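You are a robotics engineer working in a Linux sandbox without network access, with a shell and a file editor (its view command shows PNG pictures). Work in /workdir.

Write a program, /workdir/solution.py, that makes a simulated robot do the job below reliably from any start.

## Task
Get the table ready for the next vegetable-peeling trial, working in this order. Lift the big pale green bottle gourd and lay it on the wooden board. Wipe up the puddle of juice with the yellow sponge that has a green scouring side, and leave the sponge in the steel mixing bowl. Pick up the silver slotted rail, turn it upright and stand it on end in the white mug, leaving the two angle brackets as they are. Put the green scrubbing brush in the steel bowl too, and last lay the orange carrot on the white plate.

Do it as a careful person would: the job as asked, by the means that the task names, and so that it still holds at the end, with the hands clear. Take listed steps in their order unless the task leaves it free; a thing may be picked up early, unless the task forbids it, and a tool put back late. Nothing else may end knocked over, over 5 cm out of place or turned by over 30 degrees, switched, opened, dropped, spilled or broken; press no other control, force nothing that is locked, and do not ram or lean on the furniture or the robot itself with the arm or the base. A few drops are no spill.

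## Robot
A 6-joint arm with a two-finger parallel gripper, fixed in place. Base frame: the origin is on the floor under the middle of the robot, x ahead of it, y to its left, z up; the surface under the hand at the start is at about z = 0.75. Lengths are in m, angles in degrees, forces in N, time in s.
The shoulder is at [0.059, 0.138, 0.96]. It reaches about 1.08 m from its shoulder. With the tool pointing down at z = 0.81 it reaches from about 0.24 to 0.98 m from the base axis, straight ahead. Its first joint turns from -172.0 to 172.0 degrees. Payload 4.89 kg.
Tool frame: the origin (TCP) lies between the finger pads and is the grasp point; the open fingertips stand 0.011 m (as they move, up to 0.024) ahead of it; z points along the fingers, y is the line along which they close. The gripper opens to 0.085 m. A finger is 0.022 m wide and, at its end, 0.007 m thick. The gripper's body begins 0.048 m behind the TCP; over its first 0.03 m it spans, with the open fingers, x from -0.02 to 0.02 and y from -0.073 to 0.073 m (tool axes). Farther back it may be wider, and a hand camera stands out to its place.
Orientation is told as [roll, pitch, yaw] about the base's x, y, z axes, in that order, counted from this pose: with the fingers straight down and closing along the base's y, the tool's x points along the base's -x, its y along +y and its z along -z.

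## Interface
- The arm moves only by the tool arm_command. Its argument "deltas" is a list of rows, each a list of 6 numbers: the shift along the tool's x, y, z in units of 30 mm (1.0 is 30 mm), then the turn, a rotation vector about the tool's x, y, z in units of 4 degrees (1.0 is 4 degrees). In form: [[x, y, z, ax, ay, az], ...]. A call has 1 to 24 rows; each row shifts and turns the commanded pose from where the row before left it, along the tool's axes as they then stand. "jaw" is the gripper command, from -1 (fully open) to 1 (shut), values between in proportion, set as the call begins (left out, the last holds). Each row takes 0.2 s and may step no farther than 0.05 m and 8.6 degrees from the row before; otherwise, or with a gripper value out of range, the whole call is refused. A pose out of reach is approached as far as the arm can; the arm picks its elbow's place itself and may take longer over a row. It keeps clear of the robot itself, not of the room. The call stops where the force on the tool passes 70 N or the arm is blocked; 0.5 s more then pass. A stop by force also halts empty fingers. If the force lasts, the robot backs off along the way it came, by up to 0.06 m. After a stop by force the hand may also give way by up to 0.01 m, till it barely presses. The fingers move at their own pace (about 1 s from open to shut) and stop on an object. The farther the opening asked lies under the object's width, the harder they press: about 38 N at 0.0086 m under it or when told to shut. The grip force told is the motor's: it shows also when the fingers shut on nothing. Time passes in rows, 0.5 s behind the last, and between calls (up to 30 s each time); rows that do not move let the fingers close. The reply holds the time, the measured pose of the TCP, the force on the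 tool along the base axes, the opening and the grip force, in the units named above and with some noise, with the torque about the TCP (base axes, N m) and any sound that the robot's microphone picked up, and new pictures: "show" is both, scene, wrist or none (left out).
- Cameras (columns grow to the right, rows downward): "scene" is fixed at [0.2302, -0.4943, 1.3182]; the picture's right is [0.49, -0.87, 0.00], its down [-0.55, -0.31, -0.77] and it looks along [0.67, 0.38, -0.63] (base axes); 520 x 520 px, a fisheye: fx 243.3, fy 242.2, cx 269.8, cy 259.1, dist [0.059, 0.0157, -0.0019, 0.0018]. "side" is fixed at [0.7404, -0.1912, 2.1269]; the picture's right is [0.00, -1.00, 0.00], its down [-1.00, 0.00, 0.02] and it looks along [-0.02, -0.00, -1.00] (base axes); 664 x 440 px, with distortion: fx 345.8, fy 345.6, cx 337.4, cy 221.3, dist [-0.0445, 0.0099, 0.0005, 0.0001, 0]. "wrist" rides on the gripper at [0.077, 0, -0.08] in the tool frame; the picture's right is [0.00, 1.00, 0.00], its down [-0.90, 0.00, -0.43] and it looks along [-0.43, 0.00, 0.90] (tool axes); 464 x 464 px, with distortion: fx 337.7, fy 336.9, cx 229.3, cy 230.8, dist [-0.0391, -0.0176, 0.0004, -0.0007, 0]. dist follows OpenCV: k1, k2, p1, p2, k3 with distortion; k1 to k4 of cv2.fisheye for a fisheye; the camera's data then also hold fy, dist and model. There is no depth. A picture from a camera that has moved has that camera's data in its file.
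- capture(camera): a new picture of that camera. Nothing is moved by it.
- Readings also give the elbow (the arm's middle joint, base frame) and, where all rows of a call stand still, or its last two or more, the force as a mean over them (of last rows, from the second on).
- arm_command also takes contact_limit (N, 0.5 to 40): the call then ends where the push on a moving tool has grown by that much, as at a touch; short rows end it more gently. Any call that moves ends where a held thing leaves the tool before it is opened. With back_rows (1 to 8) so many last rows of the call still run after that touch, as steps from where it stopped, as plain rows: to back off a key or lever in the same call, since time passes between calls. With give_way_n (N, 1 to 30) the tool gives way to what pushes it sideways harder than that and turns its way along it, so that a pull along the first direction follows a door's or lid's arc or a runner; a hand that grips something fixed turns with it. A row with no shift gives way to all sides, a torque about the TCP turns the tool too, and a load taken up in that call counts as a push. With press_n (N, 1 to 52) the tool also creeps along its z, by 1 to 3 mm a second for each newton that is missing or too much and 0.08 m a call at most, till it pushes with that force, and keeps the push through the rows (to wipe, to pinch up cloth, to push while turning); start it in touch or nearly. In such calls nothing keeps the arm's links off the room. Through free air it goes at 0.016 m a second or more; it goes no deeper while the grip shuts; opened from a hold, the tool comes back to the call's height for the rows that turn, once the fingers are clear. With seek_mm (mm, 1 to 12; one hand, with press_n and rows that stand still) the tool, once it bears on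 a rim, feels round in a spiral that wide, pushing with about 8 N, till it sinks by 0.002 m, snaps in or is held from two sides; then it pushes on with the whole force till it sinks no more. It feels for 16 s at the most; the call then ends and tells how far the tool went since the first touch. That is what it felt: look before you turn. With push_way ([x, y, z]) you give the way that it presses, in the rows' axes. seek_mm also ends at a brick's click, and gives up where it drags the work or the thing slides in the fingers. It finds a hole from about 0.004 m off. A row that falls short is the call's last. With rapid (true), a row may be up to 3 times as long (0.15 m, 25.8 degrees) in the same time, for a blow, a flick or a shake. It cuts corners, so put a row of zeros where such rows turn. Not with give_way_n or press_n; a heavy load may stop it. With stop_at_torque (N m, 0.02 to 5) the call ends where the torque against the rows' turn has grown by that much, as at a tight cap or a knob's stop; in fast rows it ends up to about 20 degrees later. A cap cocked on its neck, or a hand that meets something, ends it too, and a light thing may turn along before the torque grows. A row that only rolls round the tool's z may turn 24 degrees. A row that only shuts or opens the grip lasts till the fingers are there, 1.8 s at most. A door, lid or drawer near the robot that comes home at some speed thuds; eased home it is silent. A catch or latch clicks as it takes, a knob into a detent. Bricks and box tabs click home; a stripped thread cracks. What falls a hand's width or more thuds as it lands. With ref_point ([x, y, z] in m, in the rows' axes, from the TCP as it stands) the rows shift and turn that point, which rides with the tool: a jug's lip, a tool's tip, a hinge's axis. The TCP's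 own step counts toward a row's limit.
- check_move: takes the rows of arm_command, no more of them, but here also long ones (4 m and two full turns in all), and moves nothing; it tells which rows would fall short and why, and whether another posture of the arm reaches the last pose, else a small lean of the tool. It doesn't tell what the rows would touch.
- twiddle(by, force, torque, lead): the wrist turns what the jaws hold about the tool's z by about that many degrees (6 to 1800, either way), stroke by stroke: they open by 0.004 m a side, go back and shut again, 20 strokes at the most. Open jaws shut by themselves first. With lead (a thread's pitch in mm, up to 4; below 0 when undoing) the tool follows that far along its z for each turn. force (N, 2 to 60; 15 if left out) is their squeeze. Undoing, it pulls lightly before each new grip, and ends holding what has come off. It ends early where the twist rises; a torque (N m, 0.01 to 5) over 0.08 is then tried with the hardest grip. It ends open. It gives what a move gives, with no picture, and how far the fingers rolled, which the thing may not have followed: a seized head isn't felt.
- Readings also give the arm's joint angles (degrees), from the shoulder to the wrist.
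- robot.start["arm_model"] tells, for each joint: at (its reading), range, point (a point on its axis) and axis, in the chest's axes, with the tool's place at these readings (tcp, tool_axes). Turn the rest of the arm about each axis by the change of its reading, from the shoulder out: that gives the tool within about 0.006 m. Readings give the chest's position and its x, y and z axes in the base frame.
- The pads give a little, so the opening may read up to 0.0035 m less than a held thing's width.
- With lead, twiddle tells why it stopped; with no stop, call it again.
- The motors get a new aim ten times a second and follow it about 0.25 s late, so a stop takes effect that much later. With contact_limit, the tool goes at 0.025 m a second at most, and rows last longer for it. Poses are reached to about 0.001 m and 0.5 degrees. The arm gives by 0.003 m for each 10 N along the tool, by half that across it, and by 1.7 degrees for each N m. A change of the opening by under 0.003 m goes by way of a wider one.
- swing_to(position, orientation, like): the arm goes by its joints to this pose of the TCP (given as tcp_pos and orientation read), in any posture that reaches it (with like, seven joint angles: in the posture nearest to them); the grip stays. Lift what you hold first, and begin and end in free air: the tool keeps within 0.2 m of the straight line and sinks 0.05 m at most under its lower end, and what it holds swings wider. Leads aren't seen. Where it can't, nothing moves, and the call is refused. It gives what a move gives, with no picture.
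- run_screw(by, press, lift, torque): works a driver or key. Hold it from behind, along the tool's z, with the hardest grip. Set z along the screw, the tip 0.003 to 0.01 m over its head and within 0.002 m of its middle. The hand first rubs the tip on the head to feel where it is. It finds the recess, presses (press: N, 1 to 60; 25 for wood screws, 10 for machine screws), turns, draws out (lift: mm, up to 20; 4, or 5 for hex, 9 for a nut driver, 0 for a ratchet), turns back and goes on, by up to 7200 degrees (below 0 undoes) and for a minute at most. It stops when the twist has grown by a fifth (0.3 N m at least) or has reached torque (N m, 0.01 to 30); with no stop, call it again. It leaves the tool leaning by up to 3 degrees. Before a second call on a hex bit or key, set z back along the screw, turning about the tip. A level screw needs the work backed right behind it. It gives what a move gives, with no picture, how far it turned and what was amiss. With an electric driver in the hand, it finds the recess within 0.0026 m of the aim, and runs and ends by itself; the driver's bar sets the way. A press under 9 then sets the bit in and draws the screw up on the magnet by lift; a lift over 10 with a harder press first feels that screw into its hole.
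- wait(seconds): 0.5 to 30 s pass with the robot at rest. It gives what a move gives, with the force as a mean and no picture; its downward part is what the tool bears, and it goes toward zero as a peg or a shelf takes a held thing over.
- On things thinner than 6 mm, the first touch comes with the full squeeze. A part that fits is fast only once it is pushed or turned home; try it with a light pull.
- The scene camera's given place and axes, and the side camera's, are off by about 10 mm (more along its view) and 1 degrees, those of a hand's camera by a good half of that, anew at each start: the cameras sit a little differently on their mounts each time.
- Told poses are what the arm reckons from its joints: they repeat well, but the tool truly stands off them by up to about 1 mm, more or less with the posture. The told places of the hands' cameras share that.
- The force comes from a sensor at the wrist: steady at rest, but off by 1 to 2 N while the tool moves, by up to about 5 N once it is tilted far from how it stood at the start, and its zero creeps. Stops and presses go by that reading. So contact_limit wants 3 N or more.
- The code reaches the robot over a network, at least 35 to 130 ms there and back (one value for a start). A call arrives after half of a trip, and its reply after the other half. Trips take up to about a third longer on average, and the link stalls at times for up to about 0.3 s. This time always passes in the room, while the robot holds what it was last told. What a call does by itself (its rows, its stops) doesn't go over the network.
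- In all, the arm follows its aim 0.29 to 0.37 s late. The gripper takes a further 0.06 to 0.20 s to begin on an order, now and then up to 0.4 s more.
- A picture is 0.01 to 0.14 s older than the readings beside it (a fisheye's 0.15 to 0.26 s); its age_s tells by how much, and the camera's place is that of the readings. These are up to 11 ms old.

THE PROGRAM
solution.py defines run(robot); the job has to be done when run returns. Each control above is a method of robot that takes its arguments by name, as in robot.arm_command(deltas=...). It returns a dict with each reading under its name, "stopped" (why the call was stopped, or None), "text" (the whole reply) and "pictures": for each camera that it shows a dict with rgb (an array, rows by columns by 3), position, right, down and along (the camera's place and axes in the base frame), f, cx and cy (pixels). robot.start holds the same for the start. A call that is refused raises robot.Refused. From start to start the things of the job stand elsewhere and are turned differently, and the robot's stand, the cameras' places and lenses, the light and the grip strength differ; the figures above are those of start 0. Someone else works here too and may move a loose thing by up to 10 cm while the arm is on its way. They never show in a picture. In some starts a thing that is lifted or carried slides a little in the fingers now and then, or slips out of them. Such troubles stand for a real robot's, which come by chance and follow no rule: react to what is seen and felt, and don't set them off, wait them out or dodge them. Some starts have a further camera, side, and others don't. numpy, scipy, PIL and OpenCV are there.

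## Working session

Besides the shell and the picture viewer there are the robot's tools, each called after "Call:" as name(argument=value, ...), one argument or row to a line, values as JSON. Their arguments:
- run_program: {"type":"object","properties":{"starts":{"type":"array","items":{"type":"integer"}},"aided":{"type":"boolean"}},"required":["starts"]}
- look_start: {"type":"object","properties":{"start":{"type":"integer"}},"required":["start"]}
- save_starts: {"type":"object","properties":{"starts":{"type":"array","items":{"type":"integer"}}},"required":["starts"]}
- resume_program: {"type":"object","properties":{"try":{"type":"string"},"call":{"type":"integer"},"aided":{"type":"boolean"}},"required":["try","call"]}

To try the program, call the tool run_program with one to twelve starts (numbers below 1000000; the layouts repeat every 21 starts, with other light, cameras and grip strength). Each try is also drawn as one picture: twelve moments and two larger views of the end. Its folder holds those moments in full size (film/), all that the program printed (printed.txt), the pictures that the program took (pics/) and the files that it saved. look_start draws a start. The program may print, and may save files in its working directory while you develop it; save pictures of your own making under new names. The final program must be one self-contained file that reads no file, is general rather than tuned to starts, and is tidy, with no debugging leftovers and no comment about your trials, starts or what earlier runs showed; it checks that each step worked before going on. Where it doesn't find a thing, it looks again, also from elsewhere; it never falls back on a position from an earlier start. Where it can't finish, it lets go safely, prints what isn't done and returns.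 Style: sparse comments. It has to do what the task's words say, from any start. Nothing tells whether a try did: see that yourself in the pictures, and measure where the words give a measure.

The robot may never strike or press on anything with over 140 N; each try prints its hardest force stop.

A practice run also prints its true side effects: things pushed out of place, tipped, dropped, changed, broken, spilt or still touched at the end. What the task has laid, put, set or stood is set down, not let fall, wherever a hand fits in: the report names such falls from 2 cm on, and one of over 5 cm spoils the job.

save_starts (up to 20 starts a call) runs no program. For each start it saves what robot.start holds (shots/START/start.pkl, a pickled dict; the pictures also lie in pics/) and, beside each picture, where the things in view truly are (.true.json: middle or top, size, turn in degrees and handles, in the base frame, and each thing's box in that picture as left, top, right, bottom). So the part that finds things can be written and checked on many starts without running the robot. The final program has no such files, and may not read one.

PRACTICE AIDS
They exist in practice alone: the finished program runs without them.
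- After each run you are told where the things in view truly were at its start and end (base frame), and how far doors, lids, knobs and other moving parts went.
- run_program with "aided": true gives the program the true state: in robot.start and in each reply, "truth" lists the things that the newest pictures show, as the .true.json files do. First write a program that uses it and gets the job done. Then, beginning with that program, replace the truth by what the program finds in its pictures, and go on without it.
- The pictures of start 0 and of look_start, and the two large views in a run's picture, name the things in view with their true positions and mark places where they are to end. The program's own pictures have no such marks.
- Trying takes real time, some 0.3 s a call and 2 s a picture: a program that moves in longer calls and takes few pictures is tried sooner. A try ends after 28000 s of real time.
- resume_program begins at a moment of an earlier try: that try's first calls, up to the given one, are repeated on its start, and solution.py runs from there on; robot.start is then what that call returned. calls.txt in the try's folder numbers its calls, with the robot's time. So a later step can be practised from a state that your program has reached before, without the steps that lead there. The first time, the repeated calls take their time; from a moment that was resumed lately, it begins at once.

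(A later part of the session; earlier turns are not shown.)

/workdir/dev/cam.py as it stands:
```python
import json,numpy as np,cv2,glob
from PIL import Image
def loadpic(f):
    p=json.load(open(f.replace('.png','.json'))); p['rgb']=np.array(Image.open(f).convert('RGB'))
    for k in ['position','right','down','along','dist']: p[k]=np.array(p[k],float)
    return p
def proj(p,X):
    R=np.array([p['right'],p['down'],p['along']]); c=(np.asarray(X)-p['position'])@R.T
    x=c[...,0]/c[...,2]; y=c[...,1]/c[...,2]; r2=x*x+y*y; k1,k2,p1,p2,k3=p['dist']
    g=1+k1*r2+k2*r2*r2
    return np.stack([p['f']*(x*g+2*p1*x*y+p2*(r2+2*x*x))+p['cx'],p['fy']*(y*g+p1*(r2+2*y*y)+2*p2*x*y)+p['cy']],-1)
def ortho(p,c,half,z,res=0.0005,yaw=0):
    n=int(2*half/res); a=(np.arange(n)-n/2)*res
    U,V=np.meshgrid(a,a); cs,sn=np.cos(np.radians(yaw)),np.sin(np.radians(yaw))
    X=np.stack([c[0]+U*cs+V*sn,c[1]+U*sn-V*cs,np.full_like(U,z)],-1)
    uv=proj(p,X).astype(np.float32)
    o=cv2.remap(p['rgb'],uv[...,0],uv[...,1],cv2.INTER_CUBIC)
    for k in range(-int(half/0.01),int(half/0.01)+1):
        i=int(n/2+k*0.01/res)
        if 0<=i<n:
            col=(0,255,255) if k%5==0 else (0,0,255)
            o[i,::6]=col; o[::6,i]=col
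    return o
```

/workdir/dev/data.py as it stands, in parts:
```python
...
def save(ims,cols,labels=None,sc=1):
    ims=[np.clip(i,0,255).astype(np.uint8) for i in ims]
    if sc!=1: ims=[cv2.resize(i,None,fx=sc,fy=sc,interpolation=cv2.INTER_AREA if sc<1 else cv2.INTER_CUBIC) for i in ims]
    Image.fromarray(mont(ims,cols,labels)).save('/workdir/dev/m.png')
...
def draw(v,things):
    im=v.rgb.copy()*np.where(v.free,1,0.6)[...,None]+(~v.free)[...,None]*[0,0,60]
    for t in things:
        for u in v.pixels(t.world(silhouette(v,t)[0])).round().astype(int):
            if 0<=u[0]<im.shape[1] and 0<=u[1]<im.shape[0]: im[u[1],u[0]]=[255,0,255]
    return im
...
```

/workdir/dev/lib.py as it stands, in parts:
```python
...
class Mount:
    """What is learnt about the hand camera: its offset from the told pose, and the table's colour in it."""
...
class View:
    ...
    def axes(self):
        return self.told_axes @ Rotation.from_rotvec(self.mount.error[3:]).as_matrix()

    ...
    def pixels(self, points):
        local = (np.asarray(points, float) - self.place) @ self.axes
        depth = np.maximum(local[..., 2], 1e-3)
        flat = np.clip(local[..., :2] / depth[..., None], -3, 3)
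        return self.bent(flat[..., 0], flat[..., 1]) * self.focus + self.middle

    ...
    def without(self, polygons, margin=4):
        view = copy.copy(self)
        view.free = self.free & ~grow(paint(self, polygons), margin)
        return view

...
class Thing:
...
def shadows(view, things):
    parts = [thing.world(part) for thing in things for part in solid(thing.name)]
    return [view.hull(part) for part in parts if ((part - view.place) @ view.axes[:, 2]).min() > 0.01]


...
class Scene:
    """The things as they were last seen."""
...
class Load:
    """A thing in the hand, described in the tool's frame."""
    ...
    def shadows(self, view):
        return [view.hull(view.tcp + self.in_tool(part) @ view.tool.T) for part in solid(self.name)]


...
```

```bash
cd /workdir; cat runs/009_start0/log.txt | cut -c1-190
```

```text
  0 t0.0  p[0.4425 0.1368 1.1608] o[-0 0 0] F[0.0 0.0 0.0] M[0.00 0.00 0.00] w0.0851 g0.0  
      TRUTH bottle gourd [0.818 0.052 0.794] yaw -29.0 tilt 4
      TRUTH board [0.450 0.200 0.772] yaw -90.0 tilt None
      TRUTH sponge [0.571 -0.133 0.766] yaw None tilt None
      TRUTH steel mixing bowl [0.876 -0.531 0.800] yaw -97.0 tilt 0
      TRUTH slotted rail [0.719 -0.228 0.760] yaw -90.0 tilt 0
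      TRUTH mug [0.668 -0.500 0.797] yaw -16.0 tilt 0
      TRUTH vegetable brush [0.454 -0.140 0.782] yaw 102.0 tilt 0
      TRUTH carrot [0.833 0.513 0.766] yaw -143.0 tilt 0
      TRUTH dinner plate [0.400 -0.525 0.762] yaw 136.0 tilt 0
      TRUTH wooden board [0.450 0.200 0.761] yaw -90.0 tilt 0
  1 t2.3 survey/travel p[0.4485 0.2823 1.2200] o[0 8 36] F[-0.1 -0.1 -0.3] M[0.01 -0.01 0.00] w0.0851 g0.0  
  2 snap
  3 t5.4 survey/travel p[0.7292 0.2702 1.0379] o[-18 -10 92] F[-1.0 0.3 0.6] M[-0.04 -0.10 -0.03] w0.0851 g0.1  
  4 snap
  5 t8.7 survey/travel p[0.6040 -0.1342 1.0120] o[0 -0 80] F[-0.2 0.3 -0.3] M[-0.05 -0.03 0.02] w0.0851 g0.0  
  6 snap
  7 t12.2 survey/travel p[0.5364 0.0506 1.2198] o[-0 8 6] F[0.3 0.4 -0.6] M[-0.07 0.05 0.01] w0.0851 g0.1  
  8 snap
  9 t14.7 survey/travel p[0.4979 -0.1956 1.2197] o[0 8 -24] F[0.4 0.6 0.2] M[-0.10 0.08 0.02] w0.0851 g0.1  
 10 snap
 11 t18.2 survey/travel p[0.6344 0.0347 1.0133] o[0 0 -100] F[-0.2 0.0 0.1] M[0.00 -0.05 0.01] w0.0851 g0.0  
 12 snap
 13 t20.9 survey/travel p[0.7437 -0.2261 1.0638] o[22 -11 -92] F[-2.6 -0.2 0.0] M[0.04 -0.34 0.07] w0.0851 g0.0  
 14 snap
 15 t24.6 survey/travel p[0.3443 -0.3890 1.2209] o[-0 8 -54] F[0.2 0.8 0.1] M[-0.11 0.05 0.02] w0.0851 g0.0  
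 16 snap
      note carrot [0.8287 0.5085 0.7500] yaw 35.9 score 0.85 seen 1.00 br -0.27
      note board [0.4487 0.2000 0.7500] yaw 89.9 score 0.99 seen 0.97 br 0.07
      note sponge [0.5692 -0.1335 0.7500] yaw 23.6 score 1.00 seen 1.00 br -0.38
      note rail in brackets [0.7171 -0.2283 0.7500] yaw 0.2 score 0.89 seen 0.93 br 0.19
      note gourd [0.8167 0.0509 0.7500] yaw 330.9 score 0.98 seen 1.00 br 0.28
      note brush [0.4517 -0.1411 0.7500] yaw 102.7 score 0.84 seen 1.00 br -0.21
      note bowl [0.8747 -0.5299 0.7500] yaw 0.0 score 0.83 seen 1.00 br -0.29
      note plate [0.3977 -0.5261 0.7500] yaw 0.0 score 1.00 seen 1.00 br 0.50
 17 t30.8 survey/search/look_at/travel p[0.3052 -0.3491 1.0948] o[0 24 -55] F[1.8 1.0 0.4] M[-0.17 0.22 0.15] w0.0851 g0.0  
 18 snap
      MISSED mug
 19 t33.2 survey/search/look_at/travel p[0.4675 -0.4867 1.0927] o[-0 12 -50] F[0.8 1.0 0.3] M[-0.17 0.10 0.03] w0.0851 g0.0  
 20 snap
      sought mug [0.6494 -0.4954 0.7500] yaw 0.0 score 1.00 seen 0.66 br 0.05
>>> Done: finding the things.
 21 t38.1 lay_gourd/pick/travel p[0.8557 0.0286 0.9218] o[0 0 -29] F[-0.1 0.2 -0.4] M[-0.05 -0.04 0.02] w0.0851 g0.0  
 22 snap
      sought gourd [0.8162 0.0521 0.7500] yaw 330.6 score 1.00 seen 0.61 br 0.29 shift 1.3
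 23 t40.1 lay_gourd/pick/move/move p[0.8561 0.0275 0.8502] o[-0 -0 -30] F[-0.2 0.2 0.1] M[-0.04 -0.04 0.02] w0.0851 g0.1  
 24 t43.3 lay_gourd/pick/feel/feel p[0.8562 0.0275 0.7903] o[0 0 -29] F[-0.2 0.3 0.3] M[-0.05 -0.03 0.02] w0.0851 g0.0  
 25 t45.2 lay_gourd/pick/jaw p[0.8566 0.0276 0.7913] o[0 0 -29] F[2.4 1.6 1.9] M[0.08 0.03 -0.01] w0.0794 g36.9  
 26 t48.0 lay_gourd/pick/move/move p[0.8260 0.0446 0.8577] o[-0 -1 -29] F[-0.4 0.2 -14.2] M[-0.46 -0.81 0.00] w0.079 g34.7  
      TRUTH bottle gourd [0.786 0.068 0.845] yaw -29.0 tilt 20
 27 t49.9 lay_gourd/pick/move/move p[0.8275 0.0436 0.9209] o[-0 1 -30] F[0.4 0.5 -14.4] M[-0.52 -0.68 0.00] w0.079 g34.5  
      TRUTH bottle gourd [0.787 0.068 0.910] yaw -30.0 tilt 18
 28 t53.7 lay_gourd/put/aim/travel p[0.4476 0.1863 0.9481] o[-0 0 -90] F[0.2 0.0 -14.0] M[-0.89 -0.01 -0.03] w0.079 g33.9  
      TRUTH bottle gourd [0.449 0.233 0.936] yaw -90.0 tilt 19
 29 t55.4 lay_gourd/put/move/move p[0.4490 0.1862 0.8929] o[0 0 -90] F[-0.1 0.5 -13.9] M[-0.95 -0.03 0.00] w0.079 g34.2  
      TRUTH bottle gourd [0.450 0.233 0.881] yaw -90.0 tilt 19
 30 t58.5 lay_gourd/put/move/move p[0.4480 0.1517 0.8329] o[0 1 -90] F[-0.7 -1.4 -4.9] M[-0.02 0.17 0.16] w0.0794 g35.5  
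      TRUTH bottle gourd [0.449 0.199 0.829] yaw -90.0 tilt 6
 31 t60.1 lay_gourd/put/feel/feel p[0.4484 0.1516 0.8183] o[0 0 -90] F[-0.7 1.3 -8.0] M[-0.19 -0.07 0.05] w0.0794 g36.3 stopped in row 2: the force on the tool changed by as much as was aske
      TRUTH bottle gourd [0.450 0.199 0.819] yaw -90.0 tilt 1
 32 t61.4 lay_gourd/put/feel/feel p[0.4483 0.1510 0.8141] o[0 0 -90] F[0.4 -0.1 -5.2] M[-0.01 0.02 0.01] w0.0794 g35.7 stopped in row 2: the force on the tool changed by as much as was asked
 33 t62.5 lay_gourd/put/feel/feel p[0.4483 0.1510 0.8142] o[0 0 -90] F[0.4 0.2 -5.5] M[-0.08 0.03 -0.01] w0.0794 g35.4 stopped in row 2: the force on the tool changed by as much as was asked
 34 t63.7 lay_gourd/put/jaw p[0.4483 0.1517 0.8143] o[0 -0 -90] F[-0.1 0.2 -0.2] M[-0.03 -0.01 0.01] w0.0851 g0.1  
 35 t66.2 lay_gourd/put/move/move p[0.4475 0.1513 0.9340] o[0 0 -90] F[0.0 0.6 -0.4] M[-0.09 0.00 -0.01] w0.0851 g0.1  
 36 t67.2 lay_gourd/put/jaw p[0.4477 0.1513 0.9340] o[0 0 -90] F[0.0 0.5 -0.1] M[-0.08 0.00 0.00] w0.0851 g0.0  
 37 t70.3 lay_gourd/confirm_on/look_at/travel p[0.3628 0.1540 1.0828] o[0 36 -153] F[-1.3 0.2 1.3] M[-0.06 -0.05 -0.07] w0.0851 g0.0  
 38 snap
      sought gourd [0.4485 0.1964 0.7731] yaw 269.8 score 1.00 seen 1.00 br 0.29 shift 2.6
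      sought board [0.4478 0.1992 0.7500] yaw 89.9 score 1.00 seen 0.95 br 0.02 shift 0.0
>>> Done: gourd on the board.
 39 t73.0 wipe/find_puddle/look_at/travel p[0.5401 0.0424 0.9745] o[-0 36 -175] F[-2.5 -0.2 1.1] M[0.00 -0.22 0.00] w0.0851 g0.0  
 40 snap
 41 t75.6 wipe/pick/travel p[0.5691 -0.1340 0.9064] o[0 0 -156] F[-0.3 0.7 -0.3] M[-0.11 -0.03 0.00] w0.0851 g0.0  
 42 snap
      sought sponge [0.5696 -0.1335 0.7500] yaw 23.7 score 1.00 seen 1.00 br -0.40 shift 0.4
 43 t77.6 wipe/pick/move/move p[0.5698 -0.1336 0.8356] o[0 -0 -156] F[0.2 0.0 -0.1] M[-0.01 0.02 0.02] w0.0851 g0.1  
 44 t80.8 wipe/pick/feel/feel p[0.5701 -0.1333 0.7761] o[-0 0 -156] F[-0.1 -0.1 0.4] M[-0.01 -0.02 0.02] w0.0851 g0.1  
 45 t82.3 wipe/pick/jaw p[0.5704 -0.1335 0.7779] o[0 0 -156] F[-0.3 0.5 4.1] M[-0.06 0.00 0.01] w0.0471 g6.9  
 46 t84.5 wipe/pick/move/move p[0.5685 -0.1328 0.8239] o[-0 0 -156] F[-0.2 0.4 -0.3] M[-0.07 -0.02 -0.01] w0.0467 g6.1  
      TRUTH sponge [0.570 -0.132 0.808] yaw None tilt None
 47 t86.4 wipe/pick/move/move p[0.5699 -0.1328 0.8865] o[0 -0 -156] F[0.0 0.4 -0.3] M[-0.06 0.01 -0.01] w0.0467 g6.0  
      TRUTH sponge [0.571 -0.132 0.871] yaw None tilt None
 48 t90.1 wipe/rub/travel p[0.6330 -0.0100 0.8274] o[0 0 -90] F[0.1 0.2 0.0] M[-0.04 0.00 0.00] w0.0467 g6.5  
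      TRUTH sponge [0.634 -0.009 0.812] yaw None tilt None
 49 t91.6 wipe/rub/move/move p[0.6320 -0.0094 0.7958] o[0 0 -90] F[0.1 0.1 0.4] M[-0.03 0.02 0.00] w0.0467 g6.1  
      TRUTH sponge [0.633 -0.008 0.780] yaw None tilt None
 50 t93.4 wipe/rub/feel/feel p[0.6327 -0.0094 0.7794] o[0 0 -90] F[-0.6 0.4 1.8] M[-0.04 -0.08 -0.01] w0.0471 g6.4 stopped in row 1: the force on the tool changed by as much as was asked; th
      TRUTH sponge [0.633 -0.008 0.766] yaw None tilt None
 51 t96.2 wipe/rub p[0.6319 0.1063 0.7785] o[-0 0 -90] F[0.2 -1.7 3.0] M[-0.07 0.00 -0.01] w0.0471 g7.1  
      TRUTH sponge [0.632 0.106 0.766] yaw None tilt None
 52 t97.3 wipe/rub/move/move p[0.6311 0.1067 0.7953] o[-0 0 -90] F[0.2 0.4 -0.3] M[-0.07 0.03 -0.02] w0.0467 g5.6  
      TRUTH sponge [0.631 0.108 0.780] yaw None tilt None
 53 t98.8 wipe/rub/move/move p[0.6063 0.1068 0.7967] o[-0 0 -90] F[0.1 0.2 -0.3] M[-0.03 0.03 0.00] w0.0467 g6.0  
      TRUTH sponge [0.607 0.108 0.781] yaw None tilt None
 54 t100.8 wipe/rub/feel/feel p[0.6066 0.1063 0.7790] o[0 -0 -90] F[0.1 0.7 1.9] M[-0.06 -0.04 -0.01] w0.0471 g5.8 stopped in row 4: the force on the tool changed by as much as was asked; th
      TRUTH sponge [0.607 0.107 0.766] yaw None tilt None
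 55 t103.6 wipe/rub p[0.6039 -0.0072 0.7781] o[0 0 -90] F[0.3 2.8 3.1] M[-0.08 0.05 -0.01] w0.0471 g6.0  
      TRUTH sponge [0.604 -0.005 0.766] yaw None tilt None
 56 t104.5 wipe/rub/move/move p[0.6040 -0.0085 0.7950] o[0 -0 -90] F[-0.2 0.5 -0.3] M[-0.09 -0.03 -0.01] w0.0467 g5.9  
      TRUTH sponge [0.604 -0.008 0.780] yaw None tilt None
 57 t106.3 wipe/rub/move/move p[0.6033 -0.0086 0.8645] o[0 -0 -90] F[0.2 0.4 -0.6] M[-0.05 0.03 -0.01] w0.0467 g6.1  
      TRUTH sponge [0.604 -0.008 0.849] yaw None tilt None
 58 t108.0 wipe/juice_left/look_at/travel p[0.5789 -0.0159 0.9652] o[12 0 -85] F[-1.0 0.2 0.0] M[-0.01 -0.15 -0.02] w0.0467 g6.0  
      TRUTH sponge [0.582 -0.015 0.950] yaw None tilt None
 59 snap
      juice left 0 of 1033
>>> Done: puddle wiped up.
 60 t112.3 stow_sponge/put/aim/travel p[0.8360 -0.5059 0.9750] o[9 14 -179] F[-1.5 0.2 0.0] M[-0.02 -0.20 0.02] w0.0467 g5.7  
      TRUTH sponge [0.841 -0.508 0.961] yaw None tilt None
 61 snap
      sought bowl [0.8753 -0.5314 0.7500] yaw 0.0 score 0.76 seen 0.58 br -0.37 shift 1.6
 62 t114.9 stow_sponge/put/move/move p[0.8689 -0.5281 0.8494] o[9 14 -179] F[-1.8 -0.2 -0.1] M[0.02 -0.24 0.05] w0.0467 g5.1  
      TRUTH sponge [0.874 -0.530 0.835] yaw None tilt None
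 63 t118.7 stow_sponge/put/feel/feel p[0.8728 -0.5286 0.7849] o[9 14 -179] F[-0.8 0.1 2.5] M[0.01 -0.22 0.01] w0.0471 g6.5 stopped in row 5: the force on the tool changed by as much as was a
      TRUTH sponge [0.878 -0.531 0.774] yaw None tilt None
 64 t120.0 stow_sponge/put/jaw p[0.8727 -0.5287 0.7845] o[9 14 -179] F[-1.4 -0.3 0.3] M[0.06 -0.20 0.03] w0.0718 g0.2  
 65 t123.0 stow_sponge/put/move/move p[0.8335 -0.5023 0.9477] o[9 13 -179] F[-1.5 -0.3 -0.4] M[0.08 -0.22 0.05] w0.0718 g0.0  
      TRUTH sponge [0.845 -0.509 0.924] yaw None tilt None
 66 t124.4 stow_sponge/put/jaw p[0.8335 -0.5023 0.9477] o[9 13 -179] F[-1.7 -0.4 -0.1] M[0.07 -0.25 0.05] w0.0851 g0.1  
      TRUTH sponge [0.874 -0.520 0.777] yaw None tilt None
 67 snap
      sought bowl [0.8747 -0.5312 0.7500] yaw 0.0 score 0.68 seen 0.78 br -0.39 shift 0.6
>>> Done: sponge in the bowl.
 68 t127.1 stand_rail/pick/travel p[0.8283 -0.2288 0.9009] o[-0 -20 180] F[0.9 1.0 -0.3] M[-0.14 0.14 0.04] w0.0847 g0.1  
 69 snap
      sought rail in brackets [0.7147 -0.2282 0.7500] yaw 0.1 score 0.70 seen 1.00 br 0.18 shift 3.0
 70 t129.0 stand_rail/pick/jaw p[0.8283 -0.2291 0.9012] o[-0 -20 180] F[1.0 0.8 -0.4] M[-0.13 0.15 0.05] w0.0452 g0.1  
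 71 t130.7 stand_rail/pick/move/move p[0.8013 -0.2284 0.8352] o[0 -20 -180] F[0.8 1.1 0.0] M[-0.17 0.11 0.06] w0.0452 g0.0  
 72 t133.8 stand_rail/pick/feel/feel p[0.7809 -0.2281 0.7793] o[-0 -20 -180] F[1.0 0.8 -0.1] M[-0.13 0.15 0.04] w0.0452 g0.1  
 73 t135.4 stand_rail/pick/jaw p[0.7809 -0.2280 0.7791] o[-0 -20 -180] F[1.3 1.0 0.1] M[-0.14 0.17 0.05] w0.0201 g37.5  
 74 t137.5 stand_rail/pick/move/move p[0.7809 -0.2283 0.8287] o[0 -20 -180] F[1.1 1.1 -1.5] M[-0.17 0.15 0.03] w0.0201 g37.8  
      TRUTH slotted rail [0.719 -0.228 0.810] yaw -90.0 tilt 0
 75 t139.5 stand_rail/pick/move/move p[0.7800 -0.2276 0.8897] o[0 -20 -180] F[0.9 0.5 -1.0] M[-0.09 0.10 -0.01] w0.0201 g37.9  
      TRUTH slotted rail [0.718 -0.227 0.870] yaw -90.0 tilt 0
 76 t144.1 stand_rail/put/aim/travel p[0.4519 -0.5418 1.0256] o[-0 70 -140] F[-2.2 1.0 2.1] M[-0.32 0.20 -0.30] w0.0201 g37.8  
      TRUTH slotted rail [0.467 -0.529 0.964] yaw -50.0 tilt 90
      TRUTH courgette [0.450 -0.845 0.776] yaw -2.0 tilt 0
      TRUTH produce tray [0.460 -0.885 0.759] yaw 1.0 tilt 0
      TRUTH aubergine [0.460 -0.925 0.794] yaw 3.0 tilt 0
 77 t145.0 stand_rail/put/aim/travel p[0.4546 -0.5415 1.0274] o[1 70 -138] F[-2.4 0.9 1.4] M[-0.26 0.11 -0.31] w0.0201 g38.0  
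 78 snap
      sought mug [0.6495 -0.4935 0.7500] yaw 0.0 score 0.86 seen 0.58 br 0.06 shift 1.9
 79 t148.1 stand_rail/put/move/move p[0.6355 -0.5061 1.0117] o[-1 70 -141] F[-2.5 0.8 1.6] M[-0.29 0.13 -0.32] w0.0201 g37.6  
      TRUTH slotted rail [0.651 -0.494 0.950] yaw -50.0 tilt 90
 80 t153.8 stand_rail/put/feel/feel p[0.6346 -0.5065 0.8932] o[-1 70 -141] F[-2.2 0.7 3.5] M[-0.30 0.08 -0.29] w0.0201 g37.5 stopped in row 6: the force on the tool changed by as much as was
      TRUTH slotted rail [0.650 -0.494 0.832] yaw -50.0 tilt 90
 81 t154.9 stand_rail/put/feel/feel p[0.6343 -0.5064 0.8932] o[-0 70 -140] F[-2.4 0.9 3.0] M[-0.31 0.12 -0.31] w0.0201 g37.6 stopped in row 1: the force on the tool changed by as much as was
 82 t156.4 stand_rail/put/jaw p[0.6344 -0.5064 0.8932] o[-0 70 -140] F[-2.5 0.9 2.6] M[-0.29 0.14 -0.32] w0.0505 g0.1  
 83 t158.6 stand_rail/put/move/move p[0.5703 -0.5614 0.9245] o[0 70 -140] F[-2.1 1.2 2.6] M[-0.33 0.18 -0.32] w0.0505 g0.1  
 84 t160.1 stand_rail/put/jaw p[0.5703 -0.5613 0.9245] o[0 70 -140] F[-2.4 1.2 2.5] M[-0.30 0.14 -0.34] w0.0851 g0.1  
 85 snap
      sought mug [0.6501 -0.4932 0.7500] yaw 0.0 score 0.83 seen 0.84 br -0.00 shift 0.7
>>> Done: rail upright in the mug.
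 86 t163.8 stow_brush/pick/travel p[0.4585 -0.1731 0.9371] o[0 12 -78] F[1.1 0.5 0.1] M[-0.07 0.15 0.05] w0.0851 g0.1  
 87 snap
      sought brush [0.4519 -0.1391 0.7500] yaw 102.2 score 0.91 seen 1.00 br -0.22 shift 1.0
 88 t165.4 stow_brush/pick/jaw p[0.4587 -0.1732 0.9370] o[0 12 -78] F[1.2 0.3 0.1] M[-0.06 0.15 0.05] w0.0604 g0.0  
 89 t167.1 stow_brush/pick/move/move p[0.4558 -0.1583 0.8696] o[-0 12 -78] F[1.1 0.7 0.3] M[-0.11 0.15 0.05] w0.0604 g0.0  
 90 t170.3 stow_brush/pick/feel/feel p[0.4536 -0.1457 0.8109] o[0 12 -78] F[1.0 0.8 0.6] M[-0.13 0.12 0.06] w0.0604 g0.1  
 91 t172.0 stow_brush/pick/jaw p[0.4536 -0.1458 0.8113] o[0 12 -78] F[1.0 0.4 1.1] M[-0.11 0.15 0.06] w0.0255 g37.5  
 92 t174.2 stow_brush/pick/move/move p[0.4530 -0.1454 0.8606] o[0 12 -78] F[1.1 1.0 -1.3] M[-0.17 0.16 0.03] w0.0255 g37.8  
      TRUTH vegetable brush [0.452 -0.140 0.831] yaw 102.0 tilt 0
 93 t176.1 stow_brush/pick/move/move p[0.4537 -0.1469 0.9211] o[0 12 -78] F[0.9 0.8 -1.7] M[-0.12 0.14 0.03] w0.0255 g38.0  
      TRUTH vegetable brush [0.453 -0.141 0.892] yaw 102.0 tilt 0
 94 t180.3 stow_brush/put/aim/travel p[0.8159 -0.5166 1.0315] o[5 19 -179] F[-1.8 0.0 -0.5] M[0.01 -0.20 0.03] w0.0255 g38.4  
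      TRUTH vegetable brush [0.825 -0.519 1.004] yaw 0.0 tilt 8
 95 snap
      sought bowl [0.8750 -0.5315 0.7500] yaw 0.0 score 0.66 seen 0.81 br -0.23 shift 0.5
 96 t182.9 stow_brush/put/move/move p[0.8590 -0.5282 0.9085] o[5 19 -179] F[-1.8 -0.1 -0.8] M[0.01 -0.22 0.04] w0.0255 g38.0  
      TRUTH vegetable brush [0.869 -0.530 0.881] yaw 1.0 tilt 8
 97 t186.4 stow_brush/put/feel/feel p[0.8629 -0.5285 0.8482] o[5 19 -179] F[-0.8 -0.6 2.3] M[0.02 -0.13 0.00] w0.0255 g37.5 stopped in row 4: the force on the tool changed by as much as was 
      TRUTH sponge [0.875 -0.522 0.772] yaw None tilt None
      TRUTH vegetable brush [0.872 -0.531 0.820] yaw 1.0 tilt 8
 98 t187.8 stow_brush/put/jaw p[0.8629 -0.5286 0.8478] o[5 19 -179] F[-1.5 -0.3 0.2] M[0.01 -0.19 0.01] w0.0498 g0.2  
      TRUTH vegetable brush [0.877 -0.538 0.819] yaw 0.0 tilt 6
 99 t190.7 stow_brush/put/move/move p[0.8083 -0.5170 1.0083] o[4 19 -179] F[-1.5 -0.2 0.2] M[0.04 -0.19 0.02] w0.0498 g0.0  
100 t192.3 stow_brush/put/jaw p[0.8083 -0.5171 1.0084] o[4 19 -179] F[-1.6 -0.1 0.2] M[0.02 -0.21 0.00] w0.0851 g0.1  
101 snap
      MISSED bowl
102 t194.8 stow_brush/confirm_in/look_at/travel p[0.8007 -0.4833 1.0333] o[0 36 147] F[-3.7 -1.3 0.0] M[0.15 -0.44 0.24] w0.0851 g0.0  
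103 snap
      MISSED bowl
104 t196.5 stow_brush/confirm_in/search/look_at p[0.7932 -0.4777 1.0830] o[0 36 147] F[-3.3 -1.3 0.5] M[0.17 -0.36 0.21] w0.0851 g0.0  
105 snap
      MISSED bowl
106 t198.5 stow_brush/confirm_in/search/look_at p[0.6897 -0.5269 1.0806] o[-0 36 140] F[-3.4 -0.9 0.5] M[0.15 -0.37 0.23] w0.0851 g0.0  
107 snap
      MISSED bowl
108 t201.2 stow_brush/confirm_in/search/look_at p[0.8329 -0.2820 1.0836] o[-0 36 160] F[-3.2 -1.1 0.8] M[0.15 -0.33 0.16] w0.0851 g0.1  
109 snap
      MISSED bowl
110 t203.3 stow_brush/confirm_in/search/look_at p[0.6737 -0.2231 1.0946] o[0 24 160] F[-1.9 0.2 0.3] M[-0.01 -0.25 0.02] w0.0851 g0.1  
111 snap
      MISSED bowl
112 t206.5 stow_brush/confirm_in/search/look_at p[0.5259 -0.5565 1.0940] o[-0 12 130] F[-0.7 0.0 -0.1] M[0.01 -0.09 0.01] w0.0851 g0.0  
113 snap
      MISSED bowl
114 t211.0 stow_brush/confirm_in/search/look_at p[0.8834 -0.0003 1.0813] o[0 36 180] F[-2.7 -0.7 0.8] M[0.08 -0.25 0.05] w0.0851 g0.0  
115 snap
      MISSED bowl
116 t215.8 stow_brush/confirm_in/search/look_at p[0.3170 -0.3674 1.0900] o[-0 12 125] F[-1.0 -0.1 -0.2] M[0.01 -0.14 0.01] w0.0851 g0.0  
117 t216.7 stow_brush/confirm_in/search/look_at p[0.3159 -0.3655 1.0936] o[0 12 125] F[-0.7 -0.4 -0.3] M[0.04 -0.12 0.02] w0.0851 g0.0  
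118 snap
      MISSED bowl
119 t219.7 stow_brush/confirm_in/search/look_at p[0.4262 -0.0641 1.0956] o[-0 24 170] F[-1.8 0.0 0.6] M[0.01 -0.22 0.02] w0.0851 g0.0  
120 snap
      MISSED bowl
121 t222.4 stow_brush/confirm_in/search/look_at p[0.6335 0.1002 1.0824] o[0 36 -170] F[-2.3 -0.1 1.0] M[-0.02 -0.20 -0.02] w0.0851 g0.0  
122 snap
      MISSED bowl
123 t225.2 stow_brush/confirm_in/search/look_at p[0.8311 0.2831 1.0834] o[-0 36 -160] F[-2.0 0.3 0.9] M[-0.07 -0.18 -0.08] w0.0851 g0.1  
124 snap
      MISSED bowl
125 t228.6 stow_brush/confirm_in/search/look_at p[0.4256 0.2551 1.0933] o[0 12 -145] F[-0.1 0.7 0.6] M[-0.12 0.02 -0.01] w0.0851 g0.1  
126 snap
      MISSED bowl
127 t231.0 stow_brush/confirm_in/search/look_at p[0.5604 0.4205 1.0951] o[-0 24 -140] F[0.0 0.9 0.8] M[-0.16 0.04 -0.04] w0.0851 g0.0  
128 snap
      MISSED bowl
129 t233.2 stow_brush/confirm_in/search/look_at p[0.6895 0.5290 1.0826] o[0 36 -140] F[-0.7 0.7 0.8] M[-0.16 -0.04 -0.09] w0.0851 g0.1  
130 snap
      MISSED bowl
>>> Trouble: the bowl is not to be seen.
131 t234.4 rise/jaw p[0.6895 0.5288 1.0828] o[0 36 -140] F[-1.0 0.5 0.6] M[-0.11 -0.08 -0.07] w0.0851 g0.0  
```

```bash
cd /workdir; cat > dev/replay.py <<'E'
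import pickle,glob,sys,os
from data import *
def load(run):
    d=f'/workdir/runs/{run}'; log=pickle.load(open(d+'/log.pkl','rb'))
    fs=sorted(glob.glob(d+'/pics/*_wrist.png'))[1:]
    m=Mount(); m.error=log[-1]['error']; m.known=True; m.table_colour=log[-1]['colour']
    out={}
    for f,l in zip(fs,log):
        out[l['n']]=(f,l)
    def get(n):
        f,l=out[n]
        v=View(loadpic(f),m,l['p'],l['axes'],l['width']); sc=Scene()
        for k,(name,p,yaw) in l['things'].items(): sc.things[k]=Thing(name,p,yaw)
        sc.stowed=l['stowed']; v.load=None
        if l['load']:
            ld=Load.__new__(Load); ld.__dict__.update(l['load']); v=v.without(ld.shadows(v),8); v.load=ld
        return v,sc
    return list(out),get
if __name__=='__main__':
    ns,get=load(sys.argv[1]); cols=int(sys.argv[2]); sc_=float(sys.argv[3]); ims=[]; lab=[]
    for n in ([int(a) for a in sys.argv[4:]] or ns):
        v,sc=get(n)
        ims.append(draw(v,[t for t in sc.things.values() if (t.p-v.place)@v.axes[:,2]>0.05 and np.abs(v.pixels(t.p)-232).max()<400])); lab.append(str(n))
    save(ims,cols,lab,sc_)
E
cd dev; python3 replay.py 009_start0 4 0.7 22 40 59 61 67 69 78 85 87 95 101 103
```

```text
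(no output)
```

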